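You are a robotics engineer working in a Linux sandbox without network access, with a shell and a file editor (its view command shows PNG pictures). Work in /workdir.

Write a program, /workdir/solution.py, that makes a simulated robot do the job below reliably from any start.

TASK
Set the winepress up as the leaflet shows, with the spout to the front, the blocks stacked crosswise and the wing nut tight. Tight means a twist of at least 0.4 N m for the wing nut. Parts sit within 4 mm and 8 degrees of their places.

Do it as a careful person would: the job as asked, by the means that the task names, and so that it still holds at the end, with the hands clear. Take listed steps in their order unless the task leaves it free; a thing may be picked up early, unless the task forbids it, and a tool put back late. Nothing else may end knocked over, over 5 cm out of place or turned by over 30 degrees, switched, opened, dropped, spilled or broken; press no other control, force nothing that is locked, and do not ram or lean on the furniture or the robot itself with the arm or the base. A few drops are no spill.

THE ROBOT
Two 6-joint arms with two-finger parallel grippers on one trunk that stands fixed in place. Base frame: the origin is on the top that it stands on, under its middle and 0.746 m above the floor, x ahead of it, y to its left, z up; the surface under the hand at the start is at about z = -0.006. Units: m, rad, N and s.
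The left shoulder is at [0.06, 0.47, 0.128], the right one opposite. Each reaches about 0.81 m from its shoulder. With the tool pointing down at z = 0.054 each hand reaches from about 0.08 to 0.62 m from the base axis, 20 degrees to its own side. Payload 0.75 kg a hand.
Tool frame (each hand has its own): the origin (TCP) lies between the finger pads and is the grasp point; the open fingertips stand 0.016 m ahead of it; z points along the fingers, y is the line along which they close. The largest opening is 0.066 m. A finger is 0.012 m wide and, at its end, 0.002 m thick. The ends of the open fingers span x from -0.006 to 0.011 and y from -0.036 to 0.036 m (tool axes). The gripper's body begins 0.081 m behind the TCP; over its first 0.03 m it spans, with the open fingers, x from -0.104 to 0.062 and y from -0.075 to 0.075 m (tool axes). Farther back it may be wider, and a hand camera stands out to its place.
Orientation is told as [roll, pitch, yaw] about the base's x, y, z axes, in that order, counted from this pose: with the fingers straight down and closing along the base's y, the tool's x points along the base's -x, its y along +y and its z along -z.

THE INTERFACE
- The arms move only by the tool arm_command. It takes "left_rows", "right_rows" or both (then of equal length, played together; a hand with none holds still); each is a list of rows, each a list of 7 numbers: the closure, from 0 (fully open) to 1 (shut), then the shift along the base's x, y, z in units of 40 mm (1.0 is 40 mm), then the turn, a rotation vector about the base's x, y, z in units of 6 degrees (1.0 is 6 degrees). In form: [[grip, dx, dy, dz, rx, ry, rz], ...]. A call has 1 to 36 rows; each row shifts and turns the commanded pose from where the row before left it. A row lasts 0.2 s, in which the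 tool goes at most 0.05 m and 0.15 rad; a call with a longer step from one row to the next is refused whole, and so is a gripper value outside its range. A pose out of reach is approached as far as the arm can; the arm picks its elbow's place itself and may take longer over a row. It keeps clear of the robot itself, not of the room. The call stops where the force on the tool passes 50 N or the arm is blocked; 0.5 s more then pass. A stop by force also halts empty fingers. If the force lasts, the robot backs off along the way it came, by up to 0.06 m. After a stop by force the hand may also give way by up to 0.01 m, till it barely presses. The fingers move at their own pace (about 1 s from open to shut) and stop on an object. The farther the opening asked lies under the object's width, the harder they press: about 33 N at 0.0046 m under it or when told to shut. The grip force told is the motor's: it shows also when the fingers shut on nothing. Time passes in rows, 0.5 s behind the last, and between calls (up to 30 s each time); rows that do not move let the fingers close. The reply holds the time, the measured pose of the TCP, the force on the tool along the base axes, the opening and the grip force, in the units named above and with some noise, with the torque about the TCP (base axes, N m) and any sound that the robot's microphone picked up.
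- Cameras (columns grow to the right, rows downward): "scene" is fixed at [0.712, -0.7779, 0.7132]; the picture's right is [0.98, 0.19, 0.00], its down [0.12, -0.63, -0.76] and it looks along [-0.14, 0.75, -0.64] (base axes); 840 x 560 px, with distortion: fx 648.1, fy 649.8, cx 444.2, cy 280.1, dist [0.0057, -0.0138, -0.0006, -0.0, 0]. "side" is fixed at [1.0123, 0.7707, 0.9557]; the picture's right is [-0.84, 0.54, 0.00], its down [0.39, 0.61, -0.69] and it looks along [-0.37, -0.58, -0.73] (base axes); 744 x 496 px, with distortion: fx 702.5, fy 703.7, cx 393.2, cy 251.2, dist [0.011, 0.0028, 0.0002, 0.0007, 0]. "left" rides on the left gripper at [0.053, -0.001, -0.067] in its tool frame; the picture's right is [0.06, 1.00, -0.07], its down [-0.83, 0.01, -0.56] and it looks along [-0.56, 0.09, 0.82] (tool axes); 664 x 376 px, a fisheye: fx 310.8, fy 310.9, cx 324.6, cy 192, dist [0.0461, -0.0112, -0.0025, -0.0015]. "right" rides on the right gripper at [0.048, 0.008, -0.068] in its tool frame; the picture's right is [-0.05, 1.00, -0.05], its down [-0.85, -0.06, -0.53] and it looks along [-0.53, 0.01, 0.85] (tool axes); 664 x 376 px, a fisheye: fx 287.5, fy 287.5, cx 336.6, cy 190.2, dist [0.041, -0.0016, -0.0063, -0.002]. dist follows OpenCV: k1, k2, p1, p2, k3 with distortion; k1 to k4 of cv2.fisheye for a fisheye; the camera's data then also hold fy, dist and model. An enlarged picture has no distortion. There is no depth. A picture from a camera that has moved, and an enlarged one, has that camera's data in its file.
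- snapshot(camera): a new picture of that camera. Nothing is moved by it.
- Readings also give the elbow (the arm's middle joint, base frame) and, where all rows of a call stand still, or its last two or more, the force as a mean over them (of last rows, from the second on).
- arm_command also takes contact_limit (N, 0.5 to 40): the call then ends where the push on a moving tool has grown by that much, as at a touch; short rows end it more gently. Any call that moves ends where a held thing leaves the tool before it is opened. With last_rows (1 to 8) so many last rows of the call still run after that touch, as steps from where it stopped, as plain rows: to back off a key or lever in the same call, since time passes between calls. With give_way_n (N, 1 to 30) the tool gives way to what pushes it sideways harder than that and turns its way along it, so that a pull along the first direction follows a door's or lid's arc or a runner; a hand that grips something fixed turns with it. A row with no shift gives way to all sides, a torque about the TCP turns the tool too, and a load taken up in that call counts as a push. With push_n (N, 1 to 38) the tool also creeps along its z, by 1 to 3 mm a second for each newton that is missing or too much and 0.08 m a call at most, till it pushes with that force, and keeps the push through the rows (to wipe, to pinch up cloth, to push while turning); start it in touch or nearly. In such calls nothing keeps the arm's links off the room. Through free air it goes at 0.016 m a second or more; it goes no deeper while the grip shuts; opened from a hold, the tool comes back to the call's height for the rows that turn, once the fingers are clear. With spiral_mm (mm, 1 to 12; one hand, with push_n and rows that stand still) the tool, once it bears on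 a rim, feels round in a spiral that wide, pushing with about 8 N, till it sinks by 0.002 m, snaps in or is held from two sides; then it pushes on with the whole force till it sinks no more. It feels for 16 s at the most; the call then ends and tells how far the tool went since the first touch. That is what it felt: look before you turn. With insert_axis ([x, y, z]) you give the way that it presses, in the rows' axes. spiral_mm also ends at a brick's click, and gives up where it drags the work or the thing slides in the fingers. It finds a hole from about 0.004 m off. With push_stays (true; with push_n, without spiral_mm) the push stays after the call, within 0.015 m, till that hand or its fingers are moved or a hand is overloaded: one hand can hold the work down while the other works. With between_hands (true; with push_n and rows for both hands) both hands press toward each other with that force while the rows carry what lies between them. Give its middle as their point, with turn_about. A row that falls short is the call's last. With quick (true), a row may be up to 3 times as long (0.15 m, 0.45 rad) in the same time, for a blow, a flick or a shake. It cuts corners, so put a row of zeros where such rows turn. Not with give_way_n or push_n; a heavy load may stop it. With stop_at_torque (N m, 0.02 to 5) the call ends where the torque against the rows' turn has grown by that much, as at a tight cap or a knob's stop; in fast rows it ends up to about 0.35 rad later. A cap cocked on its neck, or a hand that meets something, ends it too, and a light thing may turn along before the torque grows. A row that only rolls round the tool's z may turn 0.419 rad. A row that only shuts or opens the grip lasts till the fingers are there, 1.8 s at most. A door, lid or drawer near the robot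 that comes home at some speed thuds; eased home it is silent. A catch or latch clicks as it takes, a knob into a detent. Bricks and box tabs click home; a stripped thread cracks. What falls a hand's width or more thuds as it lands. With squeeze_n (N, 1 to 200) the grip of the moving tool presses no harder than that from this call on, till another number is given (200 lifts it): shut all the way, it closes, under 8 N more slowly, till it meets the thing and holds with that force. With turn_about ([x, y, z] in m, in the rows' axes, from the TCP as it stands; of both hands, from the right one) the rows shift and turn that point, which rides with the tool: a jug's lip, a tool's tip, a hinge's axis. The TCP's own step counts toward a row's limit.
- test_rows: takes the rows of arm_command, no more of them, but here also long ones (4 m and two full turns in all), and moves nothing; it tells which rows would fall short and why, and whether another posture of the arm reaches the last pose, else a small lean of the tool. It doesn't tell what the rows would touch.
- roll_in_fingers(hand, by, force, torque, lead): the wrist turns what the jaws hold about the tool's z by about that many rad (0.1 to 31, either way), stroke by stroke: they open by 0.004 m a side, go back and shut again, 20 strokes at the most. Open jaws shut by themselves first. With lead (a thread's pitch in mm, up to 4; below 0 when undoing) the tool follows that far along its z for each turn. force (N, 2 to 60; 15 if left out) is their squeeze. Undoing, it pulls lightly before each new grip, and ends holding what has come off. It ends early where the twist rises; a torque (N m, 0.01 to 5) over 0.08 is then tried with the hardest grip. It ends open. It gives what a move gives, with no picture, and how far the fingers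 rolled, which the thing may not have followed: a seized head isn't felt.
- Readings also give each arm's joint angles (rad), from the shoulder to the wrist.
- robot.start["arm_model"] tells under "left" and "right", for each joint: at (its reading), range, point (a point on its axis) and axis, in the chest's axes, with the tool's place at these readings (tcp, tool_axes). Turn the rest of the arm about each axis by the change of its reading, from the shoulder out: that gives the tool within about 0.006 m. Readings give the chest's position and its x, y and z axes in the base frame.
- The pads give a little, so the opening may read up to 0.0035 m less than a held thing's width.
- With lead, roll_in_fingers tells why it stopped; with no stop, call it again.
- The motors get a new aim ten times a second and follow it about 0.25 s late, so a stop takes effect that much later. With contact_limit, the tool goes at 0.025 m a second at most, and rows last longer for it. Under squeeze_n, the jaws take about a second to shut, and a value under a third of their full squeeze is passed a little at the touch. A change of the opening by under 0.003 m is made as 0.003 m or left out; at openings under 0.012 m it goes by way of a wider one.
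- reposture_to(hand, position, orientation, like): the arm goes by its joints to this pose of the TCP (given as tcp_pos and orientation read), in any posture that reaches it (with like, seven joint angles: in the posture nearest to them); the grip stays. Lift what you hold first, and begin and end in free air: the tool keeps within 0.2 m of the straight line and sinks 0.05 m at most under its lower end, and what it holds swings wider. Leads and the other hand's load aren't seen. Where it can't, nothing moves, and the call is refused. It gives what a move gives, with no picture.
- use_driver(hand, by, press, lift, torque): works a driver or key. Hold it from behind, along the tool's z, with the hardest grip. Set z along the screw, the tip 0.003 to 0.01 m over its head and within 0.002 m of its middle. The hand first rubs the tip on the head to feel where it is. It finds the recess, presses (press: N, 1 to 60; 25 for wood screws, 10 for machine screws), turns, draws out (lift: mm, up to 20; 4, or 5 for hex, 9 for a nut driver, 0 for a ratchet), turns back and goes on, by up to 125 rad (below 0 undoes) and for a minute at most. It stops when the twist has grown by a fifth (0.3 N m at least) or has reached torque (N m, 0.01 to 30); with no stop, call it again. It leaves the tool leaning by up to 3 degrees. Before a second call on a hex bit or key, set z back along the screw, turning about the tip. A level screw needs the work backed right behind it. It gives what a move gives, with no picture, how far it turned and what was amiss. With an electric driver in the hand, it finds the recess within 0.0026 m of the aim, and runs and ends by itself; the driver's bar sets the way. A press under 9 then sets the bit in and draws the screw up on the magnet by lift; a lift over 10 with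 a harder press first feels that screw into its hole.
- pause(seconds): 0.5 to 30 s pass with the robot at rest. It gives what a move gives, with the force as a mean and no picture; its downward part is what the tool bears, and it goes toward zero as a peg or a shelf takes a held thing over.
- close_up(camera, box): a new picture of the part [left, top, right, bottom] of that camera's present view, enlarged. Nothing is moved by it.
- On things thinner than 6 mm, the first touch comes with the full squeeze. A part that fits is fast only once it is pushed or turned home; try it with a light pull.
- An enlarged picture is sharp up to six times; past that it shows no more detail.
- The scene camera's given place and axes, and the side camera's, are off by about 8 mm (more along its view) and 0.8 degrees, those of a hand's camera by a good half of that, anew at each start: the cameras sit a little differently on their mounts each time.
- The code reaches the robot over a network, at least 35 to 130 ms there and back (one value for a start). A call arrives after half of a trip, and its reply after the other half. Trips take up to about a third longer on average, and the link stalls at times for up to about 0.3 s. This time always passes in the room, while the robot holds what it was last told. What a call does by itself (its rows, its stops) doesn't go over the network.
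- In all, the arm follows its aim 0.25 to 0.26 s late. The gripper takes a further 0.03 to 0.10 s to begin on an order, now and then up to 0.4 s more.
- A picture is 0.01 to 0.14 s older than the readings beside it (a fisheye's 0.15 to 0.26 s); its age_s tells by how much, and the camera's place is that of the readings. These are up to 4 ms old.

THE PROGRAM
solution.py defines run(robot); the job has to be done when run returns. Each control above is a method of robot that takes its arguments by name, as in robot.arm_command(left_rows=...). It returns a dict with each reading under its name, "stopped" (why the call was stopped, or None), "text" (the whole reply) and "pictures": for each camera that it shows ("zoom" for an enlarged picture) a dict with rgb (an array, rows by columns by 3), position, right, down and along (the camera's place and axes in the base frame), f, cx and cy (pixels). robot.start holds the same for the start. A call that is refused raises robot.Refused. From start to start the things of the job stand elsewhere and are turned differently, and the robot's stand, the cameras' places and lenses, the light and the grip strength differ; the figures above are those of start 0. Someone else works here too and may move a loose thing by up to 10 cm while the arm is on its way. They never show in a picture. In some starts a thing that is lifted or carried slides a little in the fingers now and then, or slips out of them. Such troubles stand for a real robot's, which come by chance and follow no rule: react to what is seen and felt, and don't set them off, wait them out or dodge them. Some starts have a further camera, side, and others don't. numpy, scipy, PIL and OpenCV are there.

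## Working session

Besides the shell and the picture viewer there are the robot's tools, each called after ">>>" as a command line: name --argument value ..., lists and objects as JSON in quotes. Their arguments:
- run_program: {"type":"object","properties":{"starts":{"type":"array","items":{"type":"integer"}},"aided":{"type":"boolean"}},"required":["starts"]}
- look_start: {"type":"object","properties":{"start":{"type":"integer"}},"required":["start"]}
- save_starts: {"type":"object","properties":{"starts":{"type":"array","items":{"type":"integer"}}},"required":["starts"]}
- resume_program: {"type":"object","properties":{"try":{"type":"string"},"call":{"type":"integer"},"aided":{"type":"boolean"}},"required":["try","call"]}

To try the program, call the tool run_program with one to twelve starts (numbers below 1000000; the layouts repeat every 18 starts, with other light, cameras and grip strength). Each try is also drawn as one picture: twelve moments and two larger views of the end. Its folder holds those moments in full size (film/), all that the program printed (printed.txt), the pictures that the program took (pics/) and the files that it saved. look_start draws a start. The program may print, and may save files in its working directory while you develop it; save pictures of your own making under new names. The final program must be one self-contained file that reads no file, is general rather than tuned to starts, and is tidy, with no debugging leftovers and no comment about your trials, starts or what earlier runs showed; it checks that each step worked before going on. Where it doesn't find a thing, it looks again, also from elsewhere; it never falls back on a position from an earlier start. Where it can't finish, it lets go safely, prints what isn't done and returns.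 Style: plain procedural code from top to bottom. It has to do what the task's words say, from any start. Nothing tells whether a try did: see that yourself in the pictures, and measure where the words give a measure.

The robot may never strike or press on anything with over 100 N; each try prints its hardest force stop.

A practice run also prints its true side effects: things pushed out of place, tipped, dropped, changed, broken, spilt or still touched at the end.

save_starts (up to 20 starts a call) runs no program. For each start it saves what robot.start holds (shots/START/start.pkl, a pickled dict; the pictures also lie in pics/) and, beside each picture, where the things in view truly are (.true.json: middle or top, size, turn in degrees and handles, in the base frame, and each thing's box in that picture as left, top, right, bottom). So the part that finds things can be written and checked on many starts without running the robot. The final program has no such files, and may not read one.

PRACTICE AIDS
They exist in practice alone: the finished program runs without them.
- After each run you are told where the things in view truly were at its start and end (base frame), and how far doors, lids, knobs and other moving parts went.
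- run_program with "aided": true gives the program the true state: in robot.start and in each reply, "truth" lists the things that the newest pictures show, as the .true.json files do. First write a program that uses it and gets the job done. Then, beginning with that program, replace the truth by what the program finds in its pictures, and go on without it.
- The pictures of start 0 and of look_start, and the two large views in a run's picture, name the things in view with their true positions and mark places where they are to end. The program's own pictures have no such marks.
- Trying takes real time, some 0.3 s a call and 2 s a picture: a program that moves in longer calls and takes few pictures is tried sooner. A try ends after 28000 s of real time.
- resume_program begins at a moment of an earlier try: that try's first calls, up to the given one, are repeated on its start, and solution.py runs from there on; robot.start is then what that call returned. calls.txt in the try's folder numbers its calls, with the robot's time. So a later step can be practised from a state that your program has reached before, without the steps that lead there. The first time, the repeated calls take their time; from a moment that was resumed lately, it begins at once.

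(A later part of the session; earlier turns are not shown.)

```bash
cd /workdir && sed -i 's/P\[k\]\[n\]+=.00037/P[k][n]+=np.random.rand()*.004/' dev/calib.py; time python3 dev/calib.py 012_start3 012_start5 012_start18 | head -1; python3 dev/calib.py 012_start3 012_start5 012_start18 >/dev/null;  python3 dev/calib.py 012_start3 012_start5 012_start18; python3 dev/show.py cols=2 w=800 012_start18 18 012_start5 27 28 29
```

```text
stand 162 0.754 R=59.1(+0.8) d0=25.9(-2.6) d1=34.2(-2.8) r=5.8 c0=210.0 rt=3.4 top=214.3(-0.2) a=16.4(-2.8) b=83.0(+0.4) c=2.0(-2.5) d=96.4(+0.9) e=3.7(-2.1) f=89.5(+1.1) g=16.3(-3.2) h=32.1(-2.5) w=16.9(+0.3) ox=-0.1 oy=19.0(+1.0) oz=107.3
stand 166 0.756 R=59.3 d0=25.0(-0.2) d1=33.2(-0.2) r=5.8 c0=210.0 rt=3.5 top=214.2 a=15.6(-0.2) b=83.5(+0.2) c=1.3 d=96.4 e=3.3(-0.2) f=89.2 g=15.8 h=31.3(-0.2) w=17.0 ox=-0.1 oy=19.1 oz=107.3
pan 159 0.723 a=75.1 b=77.8 c=75.2 h=22.1 r=6.8 t=11.9 t0=22.2(-0.2) u=9.7 t1=26.5(-0.3) w=11.6 v=9.1 L=103.5 k=14.2 ox=0.1 oy=-13.0 oz=12.2
basket 166 0.700 r=13.2 a=51.6 b=53.2 c=49.7 h=75.1 p=57.2 L=74.7 w=6.1 z0=55.0 z1=73.4 ox=-0.0 oy=-0.0 oz=37.7
moon 147 0.717 R=47.8 r=7.8 g=1.1 t=9.4 x0=18.2 x1=31.8 L=32.5 h=29.2 ox=24.4 oy=-0.1 oz=14.5
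block 268 0.854 L=43.6 w=9.7 h=19.1 ox=0.1 oy=-0.0 oz=9.6
plate 31 0.752 r=6.7 R=39.8 a=4.8 b=37.9 c=7.2 u=14.0 h=23.1 ox=-0.3 oy=0.1 oz=11.9
nut 77 0.734 r=5.8 R=14.7 h=21.7 a=4.2 b=42.3 c=12.3 L=44.4 d=16.3? e=29.6 f=40.5 H=33.0 g=29.9 i=20.1 w=9.3 ox=0.1 oy=-0.1 oz=16.5
scale permille [ 0.75 -1.94 -0.41]
012_start18 18 right finger-right:0.78 finger+right:0.84 stand:0.61 basket:0.63 block1:0.85 block2:0.80 block3:0.73 block4:0.44
012_start5 27 left finger-left:0.72 finger+left:0.82 stand:0.70 pan:0.52 moon2:0.67 block1:0.73 block2:0.74 nut:0.56
012_start5 28 right stand:0.48 pan:0.53 block1:0.73 block2:0.81 block3:0.74 finger-left:0.68 finger+left:0.64
012_start5 29 scene stand:0.44 pan:0.57 block1:0.81 block2:0.82 finger-left:0.83 finger+left:0.82
real	0m37.050s
user	0m58.511s
sys	0m0.843s
```

View /workdir/tmp/a.png

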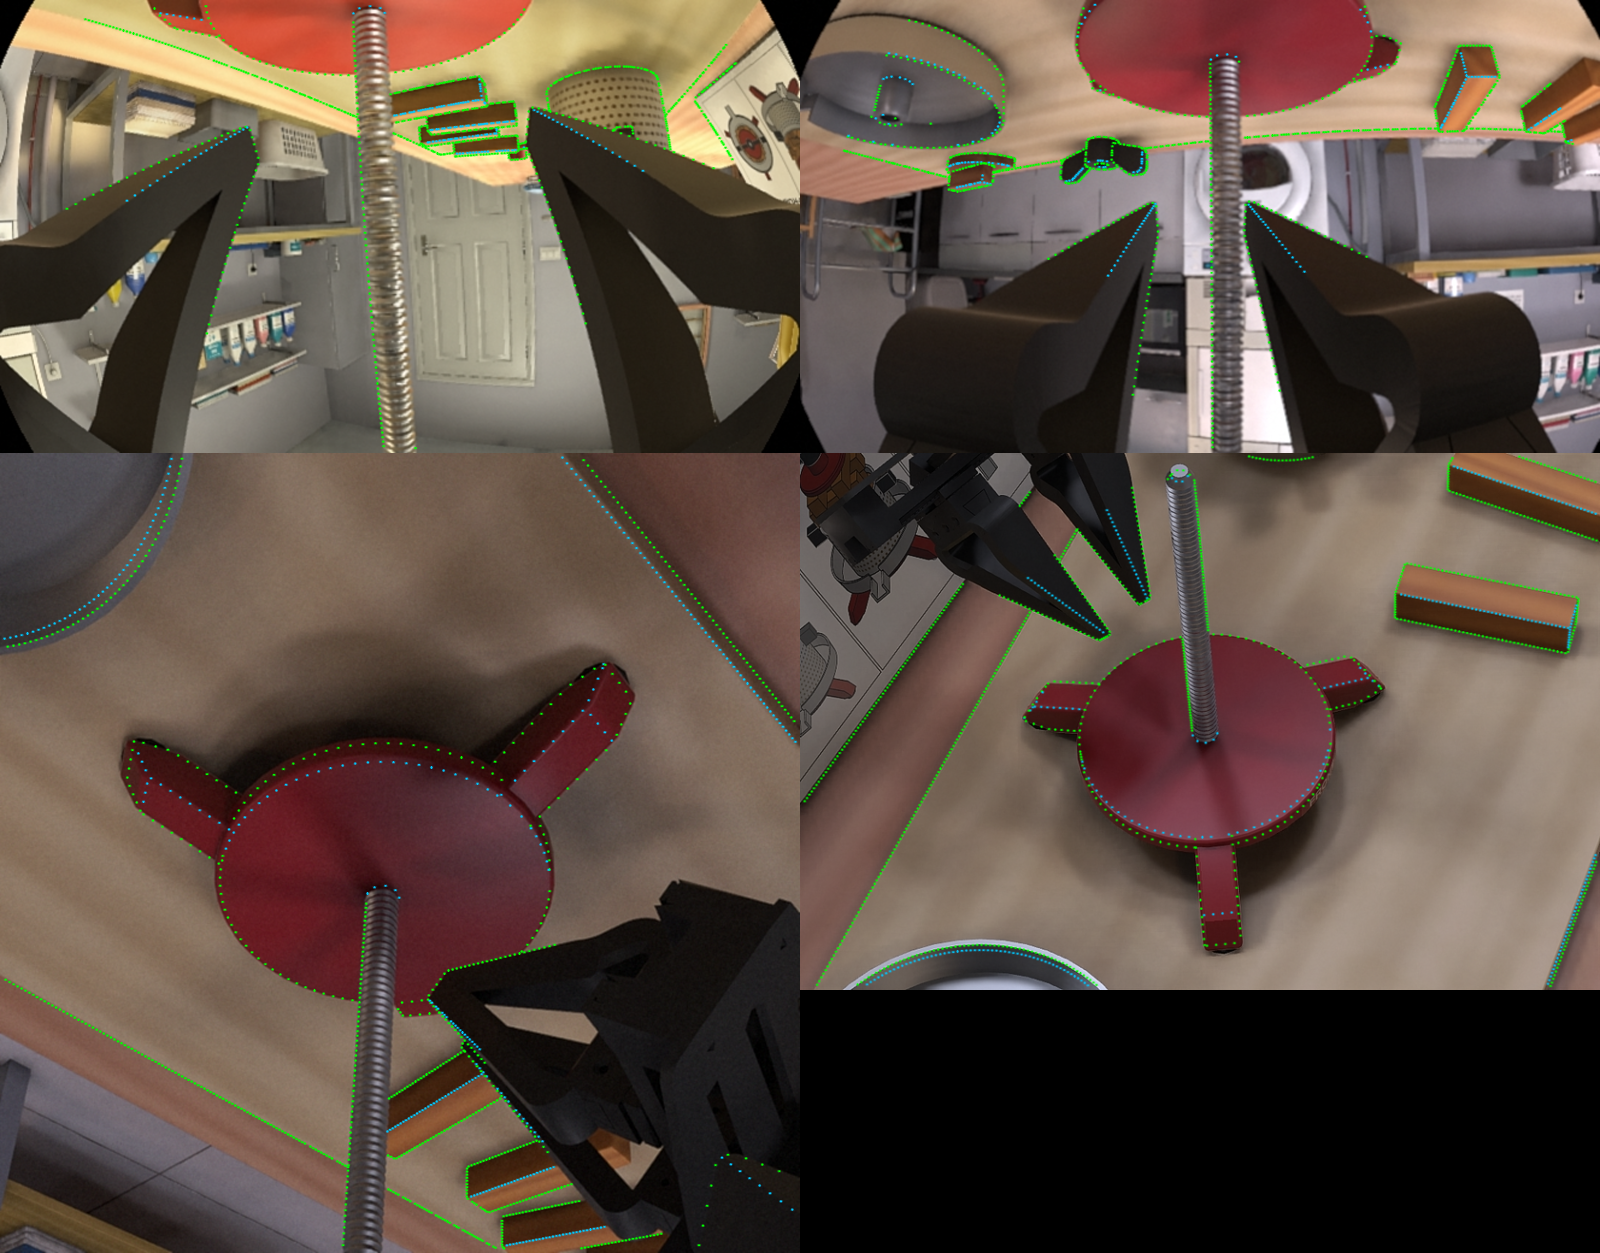

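```bash
cd /workdir && cat > tmp/t.py <<'E'
exec(open('/workdir/dev/off.py').read())
A={}
for n in range(18):
    T={}
    for f in glob.glob(f'shots/{n}/pics/*.true.json'):
        for t in json.load(open(f))['things']:
            if t['name'] in TRUE: T[TRUE[t['name']][0]]=np.array(t['size'])
    s=T['stand'][2]/.2145
    for k in T: A.setdefault(k,[]).append(T[k]/s*1e3)
for k in A: print(k,np.mean(A[k],0),np.std(A[k],0))
E
python3 tmp/t.py
```

```text
stand [178.48 157.66 214.5 ] [0.34 0.36 0.  ]
pan [155.83 181.81  28.05] [0.37 0.32 0.29]
basket [151.7  106.85  74.9 ] [0.37 0.33 0.36]
moon [47.09 95.84 30.  ] [0.3  0.31 0.32]
block [87.92 19.96 19.96] [0.37 0.32 0.32]
plate [79.83 79.83 22.94] [0.32 0.32 0.29]
nut [90.39 30.   33.9 ] [0.26 0.32 0.29]
leaflet [433.74 199.32 273.67] [8.26 3.79 5.21]
board [832.03 319.53  11.99] [24.35  8.64  0.5 ]
```

```bash
cd /workdir && cat > tmp/e.py <<'E'
exec(open('/workdir/dev/ed.py').read())
p='/workdir/src/b_shapes.py'; s=open(p).read()
a=s.index('LEG = ['); b=s.index('    "board": shape')
s=s[:a]+'''LEG = [(50, 15.6), (83.5, 1.3), (96.4, 1.3), (96.4, 3.3), (89.2, 15.8), (56, 31.3)]
WING = [(14, 4.7), (42.3, 12.8), (44.4, 16.8), (44.4, 30.1), (40.5, 33.5), (29.9, 33.5), (14, 20.6)]
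SHAPES = {
    "stand": shape(lathe([(0, 25), (59.3, 25), (59.3, 33.3), (5.8, 33.3), (5.8, 210), (3.5, 214.2), (0, 214.2)]),
                   fin(LEG, 17, 90), fin(LEG, 17, 210), fin(LEG, 17, 330)),
    "pan": shape(lathe([(72.4, 4), (72.4, 1.8), (75.1, 1.8), (77.8, 23.9), (75.2, 23.9)], gap=0.122),
                 lathe([(6.8, 1.8), (73.4, 1.8), (73.4, 4), (11.9, 4), (11.9, 24), (9.7, 28.2), (6.8, 28.2)]),
                 box(-11.6, -9.1, -103.5, -76, 1.8, 16), box(9.1, 11.6, -103.5, -76, 1.8, 16), box(-9.1, 9.1, -103.5, -74, 1.8, 4)),
    "basket": shape(lathe([(13.2, 0), (51.6, 0), (53.2, 74.9), (49.7, 74.9), (49.7, 57), (13.2, 57)]),
                    box(52, 74.7, -6.1, 6.1, 54.8, 73.2), box(-74.7, -52, -6.1, 6.1, 54.8, 73.2)),
    "moon": half_moon(),
    "block": shape(box(-43.6, 43.6, -9.7, 9.7, 0.4, 19.5)),
    "plate": shape(lathe([(6.7, 0), (39.8, 0), (39.8, 4.5), (37.9, 6.9), (14, 6.9), (14, 22.8), (6.7, 22.8)])),
    "nut": shape(lathe([(5.9, 0.5), (14.7, 0.5), (14.7, 22.2), (5.9, 22.2)]), fin(WING, 9.3, 0), fin(WING, 9.3, 180)),
'''+s[b:]
open(p,'w').write(s)
redef('half_moon','''
def half_moon():
    rim, notch = np.arccos(1.2 / 47.9), np.arccos(1.2 / 7.9)
    outline = np.r_[swept((47.9, 0), np.linspace(-rim, rim, 25)), swept((7.9, 0), np.linspace(notch, -notch, 7))]
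    return shape(prism(outline[:, :2], 0.5, 9.9), box(18.3, 31.9, -32.5, 32.5, 9.9, 29.7))
''')
sub('"moon": 0.0146','"moon": 0.014'); sub('(24, y, 21.5','(25, y, 21.5'); sub('(75.5, 14)','(75.5, 15.5)'); sub('(51.7, 67.5)','(51.4, 68)')
sub('{"pan": 0.037, "basket": 0.04, "moon": 0.0963, "lower": 0.1263, "upper": 0.1461, "plate": 0.1659,','{"pan": 0.034, "basket": 0.038, "moon": 0.095, "lower": 0.125, "upper": 0.145, "plate": 0.165,')
E
python3 tmp/e.py; sed -i 's/\[0,18,107.25\]/[0,19.1,107.25]/; s/\[0,0,37.3\]/[0,0,37.5]/' dev/tools.py; cat > tmp/t.py <<'E'
exec(open('/workdir/dev/off.py').read())
_l=least_room
def least_room(*a):
    r=_l(*a); print((r*1e3).round().astype(int)[::2],arms_apart(a[0],a[1][3::3],read_joints(other(a[0]))).round(3)); return r
for r in ('012_start18',):
    restore(r,'end'); h='right'; print(held(h),read_joints(h),tool('left')[:3,3])
    goal=places('moon')[0][0]; P=lifted(h, holding(h, on_stand(goal @ frame(.012*X), .027)), 0.018); print(joints_for(h,P))
    try: travel(h,P)
    except Exception as e: print(repr(e))
E
python3 tmp/t.py | cut -c1-200 | head -24; tail -12 runs/012_start18/log.txt | grep -A1 line; ./lg 012_start3 113 168 'glide|sinks|line' | head -20
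```

```text
moon 1 [ 0.6   0.49  1.68 -0.48  1.57  2.53] [0.33 0.14 0.31]
[ 0.56  0.58  1.14  0.79  1.02 -1.2 ]
[ 25  19  13   7   1  -4  -9 -13 -17 -20 -22 -24 -25 -26 -26 -26 -25 -23 -21 -18 -14 -10  -5   0   5   0   0   0   0   1   0   1   0   0   0   1   0   1   5  10] 0.241
[25 30 30 30 30 30 30 30 25 20 16 12  9  6  4  2  1  0  0  1  3  5  8 11 14  8  1  1  1  1  1  1  1  0  0  0  0  0  1  0  5 10] 0.245
[ 25  20  15  10   5   1  -3  -6  -9 -11 -12 -13 -13 -14 -13 -12  -9  -7  -3   1   5  10  16   5   0   0   0   1   1   1   1   1   1   1   2   1   0   1   1   5   8  10] 0.222
[25 30 30 30 30 30 30 30 30 28 24 21 19 17 15 15 14 15 16 18 20 23 27 27 15  5  3  7  6  3  1  1  0  0  1  1  1  1  1  1  1  5  8 10] 0.225
[25 30 30 30 30 30 30 30 30 30 30 30 30 30 30 30 30 30 30 30 30 30 30 30 30 30 18  7  2  3  3  6  1  1  0  0  0  0  0  1  1  0  2  7] 0.241
[25 30 30 30 30 30 30 30 30 30 30 30 30 30 30 30 30 30 30 30 30 30 30 30 30 30 27 23 24 25 16  6  1  1  1  4  3  1  1  1  1  1  1  5  8 10] 0.226
[25 21 18 14 11  8  6  5  3  3  3  3  5  6  8 11 15 19 24 29 30 30 25 17 20 25 23 13  5  8 16 20 13  7  2  0  1 11 23 30 14  1  1  8] 0.202
[25 30 30 30 30 30 30 30 30 30 30 30 30 30 30 30 30 30 30 30 30 30 30 30 30 30 30 30 30 26 24 23 19  8  1  0  0  0  1  0  0  1  1  1  2  7] 0.243
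[25 30 30 30 30 30 30 30 30 30 30 30 30 30 30 30 30 30 30 30 30 30 30 30 30 30 30 30 21 15 16 22 27 19 12  7  1  1  6 18 30 25  4  1  4 10] 0.202
[25 30 30 30 30 30 30 30 30 30 30 30 30 30 30 30 30 30 30 30 30 30 30 30 30 30 30 30 30 30 30 30 23 13  6  6  9 15  7  1  1  1  1  1  1  3  7  9] 0.224
[25 30 30 30 30 30 30 30 30 30 30 30 30 30 30 30 30 30 30 30 30 30 30 30 30 30 30 30 30 30 30 30 30 30 30 26 19 12  6  2  5 15 26 30 14  1  1  8] 0.205
[25 23 21 19 18 16 16 16 16 17 19 21 24 27 30 30 30 30 30 30 30 30 30 30 30 30 30 30 30 30 30 30 30 30 30 30 30 30 30 30 30 30 30 14  1  1  7] 0.199
[25 30 30 30 30 30 30 30 30 30 30 30 30 30 30 30 30 30 30 30 30 30 30 30 30 30 30 30 30 30 30 30 30 30 30 30 30 29 22 15  9  7 10 18 28 30 14  1  1  8] 0.202
[25 30 30 30 30 30 30 30 30 30 30 30 30 30 30 30 30 30 30 30 30 30 30 30 30 30 30 30 30 30 30 30 30 30 30 30 30 30 30 30 30 30 30 30 25  4  1  3 10] 0.199
[25 30 30 30 30 30 30 30 30 30 30 30 30 30 30 30 30 30 30 30 30 30 30 30 30 30 30 30 30 30 30 30 30 30 30 30 30 30 30 30 30 30 30 30 30 30 30 14  1  1  7] 0.2
[25 30 30 30 30 30 30 30 30 30 30 30 30 30 30 30 30 30 30 30 30 30 30 30 30 30 30 30 30 30 30 30 30 30 30 30 30 30 30 30 30 30 30 30 30 30 30 30 30 14  1  1  7] 0.199
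[25 25 24 24 25 25 26 28 30 30 30 30 30 30 30 30 30 30 30 30 30 30 30 30 30 30 30 30 30 30 30 30 30 30 30 30 30 30 30 30 30 30 30 30 30 30 14  1  1  7] 0.199
[25 30 30 30 30 30 30 30 30 30 30 30 30 30 30 30 30 30 30 30 30 30 30 30 30 30 30 30 30 30 30 30 30 30 30 30 30 30 30 30 30 30 30 30 30 30 30 30 14  1  1  7] 0.2
[25 30 30 30 30 30 30 30 30 30 30 30 30 30 30 30 30 30 30 30 30 30 30 30 30 30 30 30 30 30 30 30 30 30 30 30 30 30 30 30 30 30 30 30 30 30 30 30 30 30 24  3  1  3 10] 0.199
[25 30 30 30 30 30 30 30 30 30 30 30 30 30 30 30 30 30 30 30 30 30 30 30 30 30 30 30 30 30 30 30 30 30 30 30 30 30 30 30 30 30 30 30 30 30 30 30 30 30 30 30 24  3  1  3 10] 0.2
[25 27 28 30 30 30 30 30 30 30 30 30 30 30 30 30 30 30 30 30 30 30 30 30 30 30 30 30 30 30 30 30 30 30 30 30 30 30 30 30 30 30 30 30 30 30 30 30 30 30 14  0  1  7] 0.199
[25 30 30 30 30 30 30 30 30 30 30 30 30 30 30 30 30 30 30 30 30 30 30 30 30 30 30 30 30 30 30 30 30 30 30 30 30 30 30 30 30 30 30 30 30 30 30 30 30 30 30 30 14  0  1  7] 0.199
  File "solution.py", line 1433, in g
    r=f(*a,**k)
  File "solution.py", line 1186, in put_on
    travel(hand, lifted(hand, holding(hand, on_stand(goal @ beside, hover)), 0.018))
--
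  File "solution.py", line 1433, in g
    r=f(*a,**k)
  File "solution.py", line 889, in travel
    raise Trouble(f"no free way for the {hand} arm")
c114 glide right [0.4 -0.6 6.3 0.6 -0.3 -0.2]
c117 sinks False 43.6
c118 glide right [0.1 0.4 1.4 0.2 -0.3 -0.3]
c118 line_up
c122 glide right [-1.1 1.6 1.3 0.2 -0.0 0.0 ]
c123 glide right [0.2 -0.3 0.1 0.0 0.2 0.3]
c127 glide right [-0.0 -0.6 2.3 -0.0 -0.2 -0.2]
c128 glide right [-0.4 0.7 -0.0 0.3 -0.0 0.0 ]
c132 glide right [-1.0 0.3 0.1 0.2 0.2 -0.3]
c133 glide right [0.2 0.3 1.4 0.3 -0.0 -0.1]
c137 glide right [-1.0 -1.9 6.7 0.7 -0.4 0.1]
c140 sinks False 165.2
c141 glide right [-0.9 1.0 2.4 0.6 -0.1 -0.1]
c141 line_up
c142 glide right [-0.1 -0.1 1.8 0.2 -0.1 0.1]
c143 glide right [-0.2 -0.7 -0.2 0.1 0.0 -0.2]
c147 glide right [0.0 -1.3 5.7 0.2 -0.1 -0.4]
c148 sinks True 165.2
c151 glide right [-0.9 -3.0 0.4 -0.1 0.1 -0.2]
c151 sinks True 124.7
```

```bash
cd /workdir && ./lg 012_start5 143 165 | sed -E 's/(pan|nut|plate|b[1-4]):[0-9]+ //g'
```

```text
c143 glide right [0.7 1.3 0.5 0.2 -0.2 -0.3]
c144 look right m1:61 | m 1 true [-369.5 40.3 26.5] y110 t0 err [-1.6 0.3 0.4] y0 t1
c144 put_on
c145 travel right [3.2 0.8 -9.7 -0.3 1.2 -0.2]
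c146 look right m1:53 stand:47 basket:61 m2:65 | m 1 true [-11.0 -3.3 126.5] y-180 t2 err [-0.3 0.2 1.3] y-0 t1
c147 look left stand:59 basket:52 m1:56 | m 1 true [-11.0 -3.3 126.5] y-180 t2 err [-0.4 0.6 1.7] y-0 t2
c148 look scene stand:56 basket:54 m1:61 | m 1 true [-11.0 -3.3 126.5] y-180 t2 err [-0.5 0.7 1.6] y-0 t2
c148 line_up
c149 glide right [-0.4 0.5 -0.2 0.3 0.1 0.2]
c150 look right m1:56 basket:55 m2:70 | m 1 true [2.1 0.2 117.5] y-180 t0 err [-0.3 -0.0 1.9] y0 t0
c151 look left stand:55 basket:50 m1:55 | m 1 true [2.1 0.2 117.5] y-180 t0 err [-0.5 0.1 2.2] y0 t0
c152 look scene stand:52 basket:57 m1:59 | m 1 true [2.1 0.2 117.5] y-180 t0 err [-0.6 0.2 2.2] y0 t0
c153 glide right [-0.1 -0.2 2.0 0.2 -0.2 -0.0 ]
c153 sinks True 12.0
c154 look right m1:46 basket:53 m2:69 | m 1 true [1.1 -0.8 104.5] y-180 t0 err [0.1 0.8 2.3] y0 t0
c155 look left stand:49 basket:51 m2:33 m1:60 | m 1 true [1.1 -0.8 104.5] y-180 t0 err [-0.1 0.9 2.5] y0 t0
c156 glide right [0.1 -0.5 2.0 0.2 -0.2 -0.2]
c156 sinks True 3.0
c157 look right m1:45 basket:56 m2:72 | m 1 true [-0.9 -0.7 95.5] y-180 t0 err [-0.1 0.4 2.2] y0 t0
c158 look left stand:54 basket:47 m2:45 m1:52 | m 1 true [-0.9 -0.7 95.5] y-180 t0 err [-0.4 0.6 2.3] y-0 t0
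c159 glide right [0.5 -0.6 2.5 0.4 -0.4 -0.2]
c159 let_go
c162 glide right [-0.2 1.4 3.1 0.4 0.2 0.0 ]
c163 look right stand:44 basket:41 m1:46 m2:65 | m 1 true [-3.9 -2.0 92.5] y179 t0 err [0.5 0.4 1.9] y-0 t1
c164 look left stand:47 basket:31 m1:54 m2:61 | m 1 true [-3.9 -2.0 92.5] y179 t0 err [0.3 0.7 2.2] y0 t1
c165 look scene stand:50 basket:31 m1:47 | m 1 true [-3.9 -2.0 92.5] y179 t0 err [0.0 0.5 1.8] y0 t1
c165 SITS False m 1 [1.6 -3.5 1.9 1.2 0.0 -0.9] | m 1 true [-3.9 -2.0 92.5] y179 t0 err [0.0 0.5 1.8] y0 t1
c165 PICK m 1 right at [457.4 -5.3 101.3] grip [23.1 -10.6 20.7] tilt 45 wall 447
```

```bash
cd /workdir && cat > tmp/t.py <<'E'
exec(open('/workdir/dev/off.py').read())
for n in (154,155,157,158,163,164,165):
    restore('012_start5',n); print(n,reading('right','finger_gap'),state['closure'],[(t['name'].split()[-1],t['centre'],t['yaw']) for t in state['truth'] if abs(t['centre'][1])<.05 and t['centre'][2]>.04 and t['centre'][0]>.3])
E
python3 tmp/t.py; python3 dev/show.py raw cols=2 w=600 012_start5 157 163 158 164
```

```text
154 0.0125 {'left': 0.0, 'right': 1.0} [('stand', [0.438, -0.002, 0.112], 92.0), ('pan', [0.47, -0.002, 0.055], 90.0), ('basket', [0.458, -0.001, 0.082], 93.0), ('board', [0.457, -0.024, 0.127], -88.0)]
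155 0.0125 {'left': 0.0, 'right': 1.0} [('stand', [0.438, -0.002, 0.112], 92.0), ('pan', [0.47, -0.002, 0.055], 90.0), ('basket', [0.458, -0.001, 0.082], 93.0), ('board', [0.457, -0.024, 0.127], -88.0)]
157 0.0125 {'left': 0.0, 'right': 1.0} [('stand', [0.438, -0.002, 0.112], 92.0), ('pan', [0.47, -0.002, 0.055], 90.0), ('basket', [0.458, -0.002, 0.082], 93.0), ('board', [0.457, -0.026, 0.118], -88.0)]
158 0.0125 {'left': 0.0, 'right': 1.0} [('stand', [0.438, -0.002, 0.112], 92.0), ('pan', [0.47, -0.002, 0.055], 90.0), ('basket', [0.458, -0.002, 0.082], 93.0), ('board', [0.457, -0.026, 0.118], -88.0)]
163 0.0264 {'left': 0.0, 'right': 0.604900847783951} [('stand', [0.438, -0.002, 0.112], 92.0), ('pan', [0.47, -0.002, 0.055], 90.0), ('basket', [0.457, -0.003, 0.082], 94.0), ('board', [0.458, -0.029, 0.115], -89.0)]
164 0.0264 {'left': 0.0, 'right': 0.604900847783951} [('stand', [0.438, -0.002, 0.112], 92.0), ('pan', [0.47, -0.002, 0.055], 90.0), ('basket', [0.457, -0.003, 0.082], 94.0), ('board', [0.458, -0.029, 0.115], -89.0)]
165 0.0264 {'left': 0.0, 'right': 0.604900847783951} [('stand', [0.438, -0.002, 0.112], 92.0), ('pan', [0.47, -0.002, 0.055], 90.0), ('basket', [0.457, -0.003, 0.082], 94.0), ('board', [0.458, -0.029, 0.115], -89.0)]
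```

View /workdir/tmp/a.png

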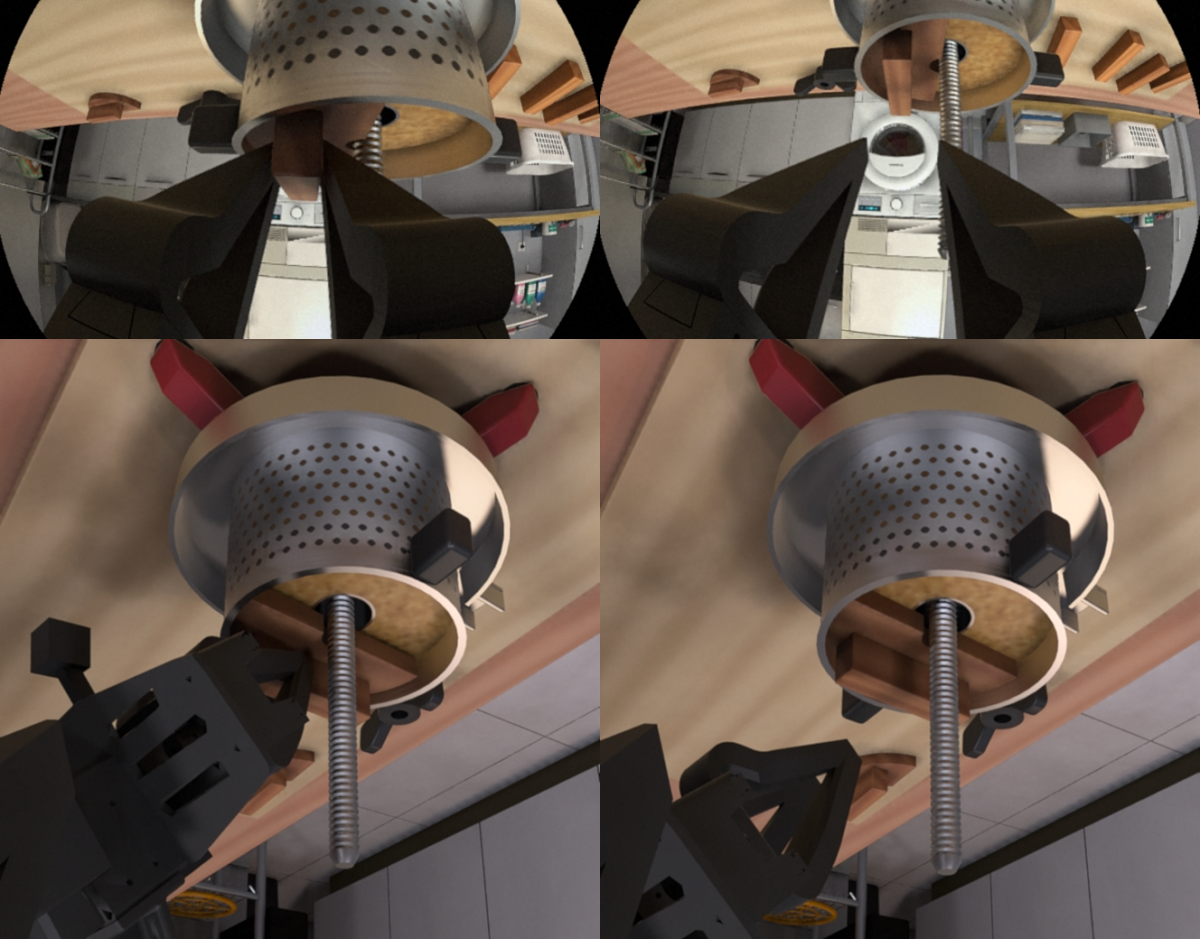

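```bash
cd /workdir && cat > tmp/e.py <<'E'
exec(open('/workdir/dev/ed.py').read())
redef('travel','''
def exits(hand, joints, tree):
    """Ways out from a posture as lists of postures: upward by some heights, also after a step into the roomiest direction."""
    pose, ways = tool(hand, joints), []
    around = np.arange(8) * np.pi / 4 + heading(pose)
    steps = np.vstack([swept((0.05, 0.01), around), swept((0.035, 0.035), around)])
    paths = [joints_for(hand, frame(steps * part) @ pose) for part in (0.25, 0.5, 0.75, 1)]
    usable = np.isfinite(strain(paths[-1], spare=0))
    firsts = [[joints]]
    if usable.any():
        free = sum(np.sqrt(np.maximum(least_room(hand, path[usable], reading(hand, "finger_gap"), tree), 0)) for path in paths)
        firsts.append([joints, paths[-1][usable][(free - 0.003 * strain(paths[-1][usable], spare=0)).argmax()]])
    for first in firsts:
        ups = [joints_for(hand, lifted(hand, tool(hand, first[-1]), height)) for height in (0.04, 0.1, 0.16, 0.22, 0.28)]
        ways += [first] + [first + [up] for up in ups if np.isfinite(strain(up, spare=0))]
    return ways


def travel(hand, pose):
    """Goes to a pose by a short way that keeps the arm and its load clear."""
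    start, end, tree = read_joints(hand), joints_for(hand, pose), obstacles(held(hand))
    if not np.isfinite(strain(end, spare=0)):
        raise Trouble(f"out of the {hand} arm's reach")
    ends = np.array([start, end])
    free_at_ends = least_room(hand, ends, reading(hand, "finger_gap"), tree)

    def length(way):
        return norm(np.diff(tool(hand, np.array(way))[:, :3, 3], axis=0)).sum()

    def risk(way):
        path = route(hand, way, 0.012)
        from_ends = norm(tool(hand, path)[:, None, :3, 3] - tool(hand, ends)[:, :3, 3])
        wanted = (free_at_ends + from_ends / 3).min(1, initial=BERTH)
        free = least_room(hand, path, reading(hand, "finger_gap"), tree)
        blocked = (free < np.minimum(wanted - 0.006, 0.004)).any() or arms_apart(hand, path[2::3], read_joints(other(hand))) < 0.025
        return np.inf if blocked else (np.maximum(wanted - free, 0) ** 3).sum() / 0.02 ** 3

    outs, ins = [[(risk(way), way) for way in exits(hand, joints, tree)] for joints in ends]
    ways = [(a + b + length(out + back[::-1]), out, back) for a, out in outs for b, back in ins]
    best = (np.inf, None)
    for least, out, back in sorted(ways, key=lambda way: way[0]):
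        if least < best[0]:
            best = min(best, (least + risk([out[-1], back[-1]]), out + back[::-1]), key=lambda way: way[0])
    if best[1] is None:
        raise Trouble(f"no free way for the {hand} arm")
    drive(hand, route(hand, best[1], 0.018 if held(hand) else 0.028))
    trim(hand)
''')
redef('drive','''
def drive(hand, path):
    """Follows joint angles, a row each. The aim leads every joint by what it takes to overcome its friction."""
    last, torque = read_joints(hand), motor_torques(hand)
    surprise = torque - (state["aim"].get(hand, last) - last) * STIFFNESS
    lead, senses = torque - 0.65 * np.clip(surprise, -TORQUE_NOISE, TORQUE_NOISE), np.zeros(6)
    aims = [last + lead / STIFFNESS]
    for joints in path:
        backward, forward = torque_bounds(hand, joints) + state["trim"][hand]
        moving = np.abs(joints - last) > 0.0012
        senses = np.where(moving, np.sign(joints - last), senses)
        lead = np.select([senses < 0, senses > 0], [backward, forward], np.clip(lead, backward, forward))
        if len(aims) == 1:
            aims.append(last + lead / STIFFNESS)
        last, aim = np.where(moving, joints, last), joints + lead / STIFFNESS
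        step = difference(*links(hand, np.array([aim, aims[-1]]))[2])
        aims += list(np.linspace(aims[-1], aim, int(max(norm(step[:3]) / 0.046, norm(step[3:]) / 0.14)) + 2)[1:])
    state["aim"][hand] = aims[-1]
    poses = links(hand, np.array(aims + aims[-1:] * 2))[2]
    send(hand, [difference(b, a) for a, b in zip(poses, poses[1:])])
    state["shortfall"] = (senses, (path[-1] - read_joints(hand)) * STIFFNESS)


def trim(hand):
    """Learns from the last move, which met nothing, how much more torque the joints take than reckoned."""
    senses, torques = state["shortfall"]
    gains = 0.3 * np.abs(senses) + 0.2 * np.outer([-1, 1], senses)
    state["trim"][hand] = 0.95 * state["trim"][hand] + gains * [0.3, 1, 0.6, 0.3, 0.3, 0.3] * np.clip(torques, -2 * TORQUE_NOISE, 2 * TORQUE_NOISE)
''')
sub('    return middle - width, middle + width','    return np.array([middle - width, middle + width])')
sub('''        glide(hand, pose)
    return False''','''        glide(hand, pose)
        trim(hand)
    return False''')
sub('''closure={hand: 0.0 for hand in HANDS})''','''closure=dict.fromkeys(HANDS, 0.0), trim=dict.fromkeys(HANDS, 0.0))''')
sub('"basket": 0.55','"basket": 0.43')
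redef('sinks','''
def sinks(hand, goal, height):
    """Lowers the held part to a height over its goal, circling a little if it catches. Tells whether it got there."""
    name, target = held(hand), holding(hand, on_stand(goal, height))
    glide(hand, target, 0.005)
    for radius in (0.002, 0.0035, None):
        if place(name)[2, 3] < on_stand(goal, height)[2, 3] + 0.005:
            trim(hand)
            return True
        if radius:
            drive(hand, joints_for(hand, frame([*swept((radius, 0), np.linspace(0, 2 * np.pi, 9)), 0 * Z]) @ target))
    return False
''')
sub('''(goal @ frame(-0.001 * X), 0.012), (goal @ frame(0.0005 * X), 0.003)]''','''(goal @ frame(-0.0007 * X), 0.01), (goal, 0.002)]''')
sub('np.linspace(hover - 0.015, 0.003, int(hover / 0.04) + 1)','np.linspace(hover - 0.02, 0.003, int(hover / 0.045) + 1)')
sub('''    loosen(state["stack"], 0.0005 * SLID)
''','''    for names in [state["stack"]] + [[below] for below in state["stack"][1:]]:
        loosen(names, 0.0005 * SLID)
''')
E
python3 tmp/e.py; cat >> dev/hooks.py <<'E'
DRV=open('drives.pkl','wb')
def _drv(r,h,path): pickle.dump(dict(c=CALLS[0],h=h,path=np.array(path),q=read_joints(h),aim=state['aim'][h],tau=motor_torques(h),senses=state['shortfall'][0],held=held(h),w=weight(h),trim=state['trim'][h],by=[f.name for f in traceback.extract_stack()]),DRV); DRV.flush()
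wrap('drive',_drv)
E
python3 build.py dev/tools.py dev/cheat.py dev/hooks.py
```

```text
(no output)
```

>>> run_program --starts '[18,3,8,13]' --aided true

```text
start 18: the program ran to its end; ended at 182 s after 114 calls; force stops 0; side effects: cider basket is still touched; picture: runs/013_start18/film.png
truly, at the start (base frame, m): winepress stand middle [0.538, -0.009, 0.104], turned 5.0 degrees; juice pan middle [0.444, -0.222, 0.018], turned 35.0 degrees; pulp basket middle [0.449, 0.2, 0.04], turned -92.0 degrees; half moon board middle [0.401, -0.367, 0.019], turned 171.0 degrees; half moon board middle [0.49, -0.36, 0.019], turned 34.0 degrees; press block middle [0.582, 0.139, 0.014], turned 179.0 degrees; press block middle [0.57, 0.207, 0.014], turned -11.0 degrees; press block middle [0.596, 0.249, 0.014], turned -4.0 degrees; press block middle [0.591, 0.343, 0.014], turned 160.0 degrees; pressure plate middle [0.563, 0.424, 0.012], turned 142.0 degrees; wing nut middle [0.608, -0.147, 0.021], turned -43.0 degrees; yellow t-shirt middle [0.456, 0.736, 0.026], its own corners (two of the hem, then the upper outer ends) [[0.535, 0.738, -0.005], [0.462, 0.732, -0.005], [0.41, 0.836, -0.005], [0.508, 0.657, -0.005]], the middle of its top edge [0.373, 0.761, -0.001], 21% lying open; winepress leaflet middle [0.221, 0.088, 0.126], turned 84.0 degrees; winepress work board middle [0.508, -0.005, -0.001], turned 88.0 degrees
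truly, at the end (base frame, m): winepress stand middle [0.467, -0.015, 0.105], turned 5.0 degrees; juice pan middle [0.47, -0.043, 0.05], turned 5.0 degrees; pulp basket middle [0.371, 0.113, 0.084], turned 34.0 degrees; half moon board middle [0.401, -0.367, 0.019], turned 171.0 degrees; half moon board middle [0.49, -0.36, 0.019], turned 34.0 degrees; press block middle [0.582, 0.139, 0.014], turned 179.0 degrees; press block middle [0.57, 0.207, 0.014], turned -11.0 degrees; press block middle [0.596, 0.249, 0.014], turned -4.0 degrees; press block middle [0.591, 0.343, 0.014], turned 160.0 degrees; pressure plate middle [0.563, 0.424, 0.012], turned 142.0 degrees; wing nut middle [0.608, -0.147, 0.021], turned -43.0 degrees; winepress leaflet middle [0.221, 0.088, 0.126], turned 84.0 degrees; winepress work board middle [0.508, -0.005, -0.001], turned 88.0 degrees
FAILED Trouble('the right arm stopped: stopped in row 9 (right hand): the arm was blocked; the commanded pose is now the measured one')

start 3: the program ran to its end; ended at 25 s after 20 calls; force stops 0; side effects: none; picture: runs/013_start3/film.png
truly, at the start (base frame, m): winepress stand middle [0.456, -0.024, 0.11], turned -3.0 degrees; juice pan middle [0.397, -0.271, 0.017], turned 124.0 degrees; pulp basket middle [0.433, 0.183, 0.04], turned -66.0 degrees; half moon board middle [0.317, -0.407, 0.017], turned -37.0 degrees; half moon board middle [0.555, -0.423, 0.017], turned -141.0 degrees; press block middle [0.544, 0.118, 0.013], turned 0.0 degrees; press block middle [0.554, 0.16, 0.013], turned 1.0 degrees; press block middle [0.545, 0.2, 0.013], turned -2.0 degrees; press block middle [0.549, 0.31, 0.013], turned -138.0 degrees; pressure plate middle [0.375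, 0.388, 0.008], turned -144.0 degrees; wing nut middle [0.562, -0.216, 0.019], turned -34.0 degrees; winepress leaflet middle [0.171, -0.053, 0.123], turned 87.0 degrees; winepress work board middle [0.463, -0.048, -0.003], turned 88.0 degrees
truly, at the end (base frame, m): winepress stand middle [0.456, -0.024, 0.11], turned -3.0 degrees; juice pan middle [0.453, -0.271, 0.017], turned 125.0 degrees; pulp basket middle [0.433, 0.183, 0.04], turned -66.0 degrees; half moon board middle [0.317, -0.407, 0.017], turned -37.0 degrees; half moon board middle [0.555, -0.423, 0.017], turned -141.0 degrees; press block middle [0.544, 0.118, 0.013], turned 0.0 degrees; press block middle [0.554, 0.16, 0.013], turned 1.0 degrees; press block middle [0.545, 0.2, 0.013], turned -2.0 degrees; press block middle [0.549, 0.31, 0.013], turned -138.0 degrees; pressure plate middle [0.375, 0.388, 0.008], turned -144.0 degrees; wing nut middle [0.562, -0.216, 0.019], turned -34.0 degrees; winepress work board middle [0.463, -0.048, -0.003], turned 88.0 degrees; winepress leaflet middle [0.171, -0.053, 0.123], turned 87.0 degrees
FAILED Trouble('the pan is not where it was')

start 8: the program ran to its end; ended at 552 s after 360 calls; force stops 0; side effects: cider block0 is still touched; picture: runs/013_start8/film.png
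truly, at the start (base frame, m): winepress stand middle [0.452, -0.035, 0.11], turned 98.0 degrees; juice pan middle [0.475, -0.207, 0.019], turned -46.0 degrees; pulp basket middle [0.377, 0.213, 0.042], turned 76.0 degrees; half moon board middle [0.479, -0.347, 0.02], turned -164.0 degrees; half moon board middle [0.625, -0.33, 0.02], turned 36.0 degrees; press block middle [0.546, 0.136, 0.015], turned -10.0 degrees; press block middle [0.514, 0.206, 0.015], turned 27.0 degrees; press block middle [0.553, 0.259, 0.015], turned -4.0 degrees; press block middle [0.517, 0.3, 0.015], turned -167.0 degrees; pressure plate middle [0.381, 0.376, 0.017], turned -128.0 degrees; wing nut middle [0.604, -0.098, 0.022], turned -136.0 degrees; winepress leaflet middle [0.172, -0.042, 0.126], turned 98.0 degrees; winepress work board middle [0.484, -0.006, 0.0], turned 96.0 degrees
truly, at the end (base frame, m): winepress stand middle [0.425, 0.002, 0.11], turned 104.0 degrees; juice pan middle [0.455, 0.01, 0.052], turned 104.0 degrees; pulp basket middle [0.442, 0.006, 0.079], turned 104.0 degrees; half moon board middle [0.438, 0.03, 0.113], turned 104.0 degrees; half moon board middle [0.449, -0.018, 0.113], turned -74.0 degrees; press block middle [0.543, 0.138, 0.04], turned -10.0 degrees; press block middle [0.423, 0.0, 0.137], turned -76.0 degrees; press block middle [0.438, 0.029, 0.157], turned 14.0 degrees; press block middle [0.463, 0.011, 0.137], turned 103.0 degrees; pressure plate middle [0.38, 0.379, 0.017], turned -128.0 degrees; wing nut middle [0.602, -0.096, 0.022], turned -136.0 degrees; winepress work board middle [0.482, -0.003, 0.0], turned 96.0 degrees; winepress leaflet middle [0.172, -0.042, 0.126], turned 98.0 degrees
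FAILED Trouble('no free way for the left arm')

start 13: the program ran to its end; ended at 544 s after 377 calls; force stops 0; side effects: cider block0 is still touched; picture: runs/013_start13/film.png
truly, at the start (base frame, m): winepress stand middle [0.553, 0.061, 0.115], turned -18.0 degrees; juice pan middle [0.456, -0.177, 0.025], turned -79.0 degrees; pulp basket middle [0.476, 0.231, 0.048], turned 43.0 degrees; half moon board middle [0.442, -0.321, 0.026], turned -58.0 degrees; half moon board middle [0.541, -0.36, 0.026], turned 6.0 degrees; press block middle [0.624, 0.187, 0.021], turned 25.0 degrees; press block middle [0.597, 0.217, 0.021], turned 20.0 degrees; press block middle [0.611, 0.292, 0.021], turned -158.0 degrees; press block middle [0.612, 0.354, 0.021], turned -13.0 degrees; pressure plate middle [0.486, 0.407, 0.023], turned -45.0 degrees; wing nut middle [0.623, -0.176, 0.028], turned -1.0 degrees; winepress leaflet middle [0.228, 0.121, 0.132], turned 82.0 degrees; winepress work board middle [0.527, 0.033, 0.006], turned 85.0 degrees
truly, at the end (base frame, m): winepress stand middle [0.516, 0.059, 0.116], turned -18.0 degrees; juice pan middle [0.504, 0.029, 0.06], turned -18.0 degrees; pulp basket middle [0.509, 0.041, 0.086], turned -17.0 degrees; half moon board middle [0.485, 0.048, 0.12], turned 164.0 degrees; half moon board middle [0.533, 0.034, 0.118], turned -18.0 degrees; press block middle [0.495, 0.044, 0.185], turned -113.0 degrees; press block middle [0.505, 0.019, 0.143], turned -19.0 degrees; press block middle [0.518, 0.061, 0.143], turned 162.0 degrees; press block middle [0.49, 0.046, 0.164], turned -111.0 degrees; pressure plate middle [0.484, 0.407, 0.023], turned -45.0 degrees; wing nut middle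 [0.62, -0.176, 0.028], turned -1.0 degrees; winepress work board middle [0.525, 0.033, 0.006], turned 85.0 degrees; winepress leaflet middle [0.228, 0.121, 0.132], turned 82.0 degrees
FAILED Trouble("out of the left arm's reach")
```

```bash
cd /workdir && ./lg 013_start18 100 120 | grep -v '^ ' | sed -E 's/(pan|nut|plate|b[1-4]):[0-9]+ //g'; for r in 8 13; do ./lg 013_start$r 0 999 'SITS|PICK|False|SOUND'; done; cat > tmp/t.py <<'E'
exec(open('/workdir/dev/off.py').read())
restore('013_start18','end'); print(state['reply']['text'][:300],read_joints('right'),state['aim']['right'],read_joints('left'),arms_apart('right',read_joints('right')[None],read_joints('left')),least_room('right',read_joints('right')[None],0,obstacles('basket')))
E
python3 tmp/t.py; ls runs/013_start18/film
```

```text
c100 glide left [1.0 0.8 2.7 0.0 -0.3 -0.5]
c101 look left stand:59 basket:70 m2:53 | basket true [-55.1 145.0 0.7] y25 t0 err [-0.1 -0.5 -0.5] y-0 t0
c102 look scene stand:70 basket:73 | basket true [-55.1 145.0 0.7] y25 t0 err [-0.1 -0.5 -0.4] y-0 t0
c104 travel left [0.2 -1.2 22.2 -2.6 0.4 -0.4]
c105 look left stand:51 basket:63 m1:49 m2:48 | basket true [-55.1 145.0 0.7] y25 t0 err [-0.1 -0.5 -0.4] y-0 t0
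c105 PICK basket right at [401.1 107.6 4.8] grip [12.3 -46.0 63.0 ] tilt 45 wall 273
c106 travel right [-0.7 -1.7 -13.8 -1.2 0.7 -0.7]
c107 look right stand:45 basket:75 | basket true [-55.1 145.0 0.7] y25 t0 err [-0.2 -0.5 -0.4] y-0 t0
c109 glide right [-0.1 -0.9 -3.2 -0.3 0.2 -0.3]
c110 glide right [-0.4 -0.3 -0.3 0.1 -0.1 -0.1]
c111 shut right 0.0035
c112 glide right [2.6 -1.8 -17.2 -1.5 0.6 -0.2]
c113 look right basket:68 | basket true [-56.5 141.1 5.7] y29 t2 err [0.8 -0.7 0.5] y-2 t2
c113 put_on
c114 STOPPED stopped in row 9 (right hand): the arm was bed; the commanded pose is now the measured one
c114 FAILED Traceback (most recent call last):
<run_path>.Trouble: the right arm stopped: stopped in row 9 (right hand): the arm was bed; the commanded pose is now the measured one
c114 END wall 298
c35 PICK pan right at [483.7 -199.1 5.3] grip [-19.2 71.5 15.2] tilt 45 wall 86
c77 SITS True pan [0.9 0.6 0.5 -0.1 0.1 0.1] | pan true [0.3 -0.6 33.3] y-0 t0 err [0.1 -0.5 0.5] y0 t0
c80 PICK basket left at [376.8 213.6 5.5] grip [35.6 -35.6 66.6] tilt 45 wall 224
c119 SITS True basket [-0.7 -0.3 0.3 -0.1 0.0 -0.2] | basket true [-0.2 1.2 37.3] y-0 t0 err [0.1 -0.6 0.2] y-0 t0
c122 PICK m 1 right at [501.8 -342.9 4.9] grip [24.6 10.8 21.1] tilt 45 wall 327
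c157 SITS True m 1 [0.1 0.6 -0.0 -0.4 -0.0 0.1] | m 1 true [0.3 0.3 93.3] y-0 t0 err [0.3 -0.5 -0.2] y0 t0
c157 PICK m 2 right at [606.7 -346.0 5.1] grip [24.5 -0.0 21.1] tilt 52 wall 413
c178 PICK m 2 right at [501.5 -335.8 4.8] grip [24.5 -10.8 21.1] tilt 37 wall 481
c219 SITS True m 2 [-0.5 -1.5 -0.3 -0.3 0.1 1.8] | m 2 true [-2.2 1.3 93.3] y-178 t0 err [1.0 -0.5 -0.2] y-0 t0
c222 PICK b 2 left at [513.4 206.9 5.7] grip [-21.6 -0.0 11.3] tilt 27 wall 597
c253 SITS True b 2 [-0.6 -0.5 0.2 -0.1 -0.1 -0.4] | b 2 true [-1.2 22.1 122.2] y180 t0 err [0.9 0.2 0.5] y-0 t0
c253 PICK b 4 left at [516.8 300.7 5.4] grip [21.6 -0.0 11.3] tilt 52 wall 683
c285 SITS True b 4 [-1.3 -0.3 0.1 -0.2 -0.1 -0.2] | b 4 true [-0.5 -20.3 122.2] y-1 t0 err [0.5 0.1 0.4] y1 t0
c285 PICK b 3 left at [552.2 260.1 5.5] grip [-21.6 0.0 11.3] tilt 52 wall 760
c315 SITS False b 3 [-1.7 -1.4 1.9 -8.8 -1.2 -2.8] | b 3 true [23.3 0.5 142.2] y-94 t0 err [-1.1 1.3 1.8] y1 t9
c318 PICK b 3 right at [436.6 25.5 149.4] grip [-31.4 -0.0 11.3] tilt 52 wall 853
c347 SITS True b 3 [0.0 1.8 0.0 -0.7 -0.1 0.6] | b 3 true [23.1 -0.4 142.2] y-90 t0 err [0.4 -0.0 0.0 ] y1 t1
c350 PICK b 1 left at [545.1 137.5 5.7] grip [-31.4 -0.0 11.3] tilt 30 wall 936
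c34 PICK pan right at [467.9 -175.0 11.4] grip [51.5 -51.5 15.0 ] tilt 52 wall 92
c77 SITS True pan [0.0 0.2 0.1 -0.1 0.2 0.2] | pan true [-0.4 -0.0 33.0 ] y-0 t0 err [0.5 0.3 -0.1] y0 t0
c80 PICK basket left at [475.4 231.0 11.7] grip [-0.0 49.6 65.6] tilt 45 wall 207
c127 SITS True basket [0.8 -0.4 0.0 -0.0 0.1 0.4] | basket true [0.5 -0.5 36.3] y1 t0 err [0.4 0.4 0.4] y-1 t0
c130 PICK m 2 right at [517.3 -362.6 11.5] grip [24.1 -10.6 20.8] tilt 52 wall 327
c165 SITS True m 2 [0.9 -0.7 -0.2 -0.1 -0.1 -0.0 ] | m 2 true [1.2 -0.2 91.0 ] y-0 t0 err [-0.2 -0.1 0.6] y-0 t0
c165 PICK m 1 right at [428.9 -301.6 11.3] grip [24.1 -0.0 20.8] tilt 15 wall 422
c185 PICK m 1 right at [440.8 -304.4 11.7] grip [24.1 10.6 20.8] tilt 52 wall 470
c219 SITS True m 1 [-1.2 -1.1 -0.0 -0.2 -0.2 0.8] | m 1 true [-0.8 -1.8 91.0 ] y-179 t0 err [-0.1 0.4 0.6] y-0 t0
c222 PICK b 3 left at [611.2 292.9 11.1] grip [21.3 -0.0 11.1] tilt 52 wall 575
c259 SITS True b 3 [0.8 0.0 0.0 -0.0 -0.2 0.1] | b 3 true [0.3 20.7 119.8] y-179 t0 err [0.5 0.9 0.9] y-1 t0
c259 PICK b 2 left at [596.9 217.2 11.3] grip [-21.3 0.0 11.1] tilt 37 wall 662
c297 SITS True b 2 [1.2 0.4 0.3 0.1 -0.1 0.3] | b 2 true [1.4 -20.4 119.8] y1 t0 err [-0.4 -0.1 1.2] y-1 t0
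c297 PICK b 4 left at [611.9 354.6 11.1] grip [-21.3 0.0 11.1] tilt 37 wall 757
c327 SITS False b 4 [-0.4 0.1 0.4 -1.7 -4.6 1.9] | b 4 true [-22.9 -0.5 139.8] y-88 t0 err [0.4 0.5 0.7] y-0 t5
c330 PICK b 4 right at [467.8 59.2 152.4] grip [21.3 0.0 11.1] tilt 52 wall 843
c357 SITS True b 4 [0.3 0.5 0.0 -0.1 -0.2 -0.0 ] | b 4 true [-21.0 0.1 139.8] y-90 t0 err [-0.2 0.4 0.3] y-0 t0
c360 PICK b 1 left at [624.1 187.5 11.5] grip [-31.0 -0.0 11.1] tilt 29 wall 912
time: 182.1
left_tcp_pos: [0.2951, 0.1859, 0.3138]
left_orientation: [-0.047, -0.616, -0.864]
left_ft_force: [-0.6, 0.2, 0.9]
left_torque: [0.13, 0.09, 0.01]
left_finger_gap: 0.0657
left_grasp_force: 0.1
left_joint angles: [0.85, -0.337, 0.0, 1.754, 0.063, 1.112, -0.04]
left_elbow: [0.0319, 0.502, 0 [ 1.07  0.66  1.06 -0.26  0.77  0.45] [ 0.86  0.32  1.07 -0.39  1.05  0.68] [-0.85 -0.34  1.75 -0.06  1.11  0.04] 0.13918792274342234 [0.03]
00_0s.png
01_11s.png
02_21s.png
03_41s.png
04_62s.png
05_81s.png
06_96s.png
07_111s.png
08_125s.png
09_152s.png
10_171s.png
11_182s.png
```

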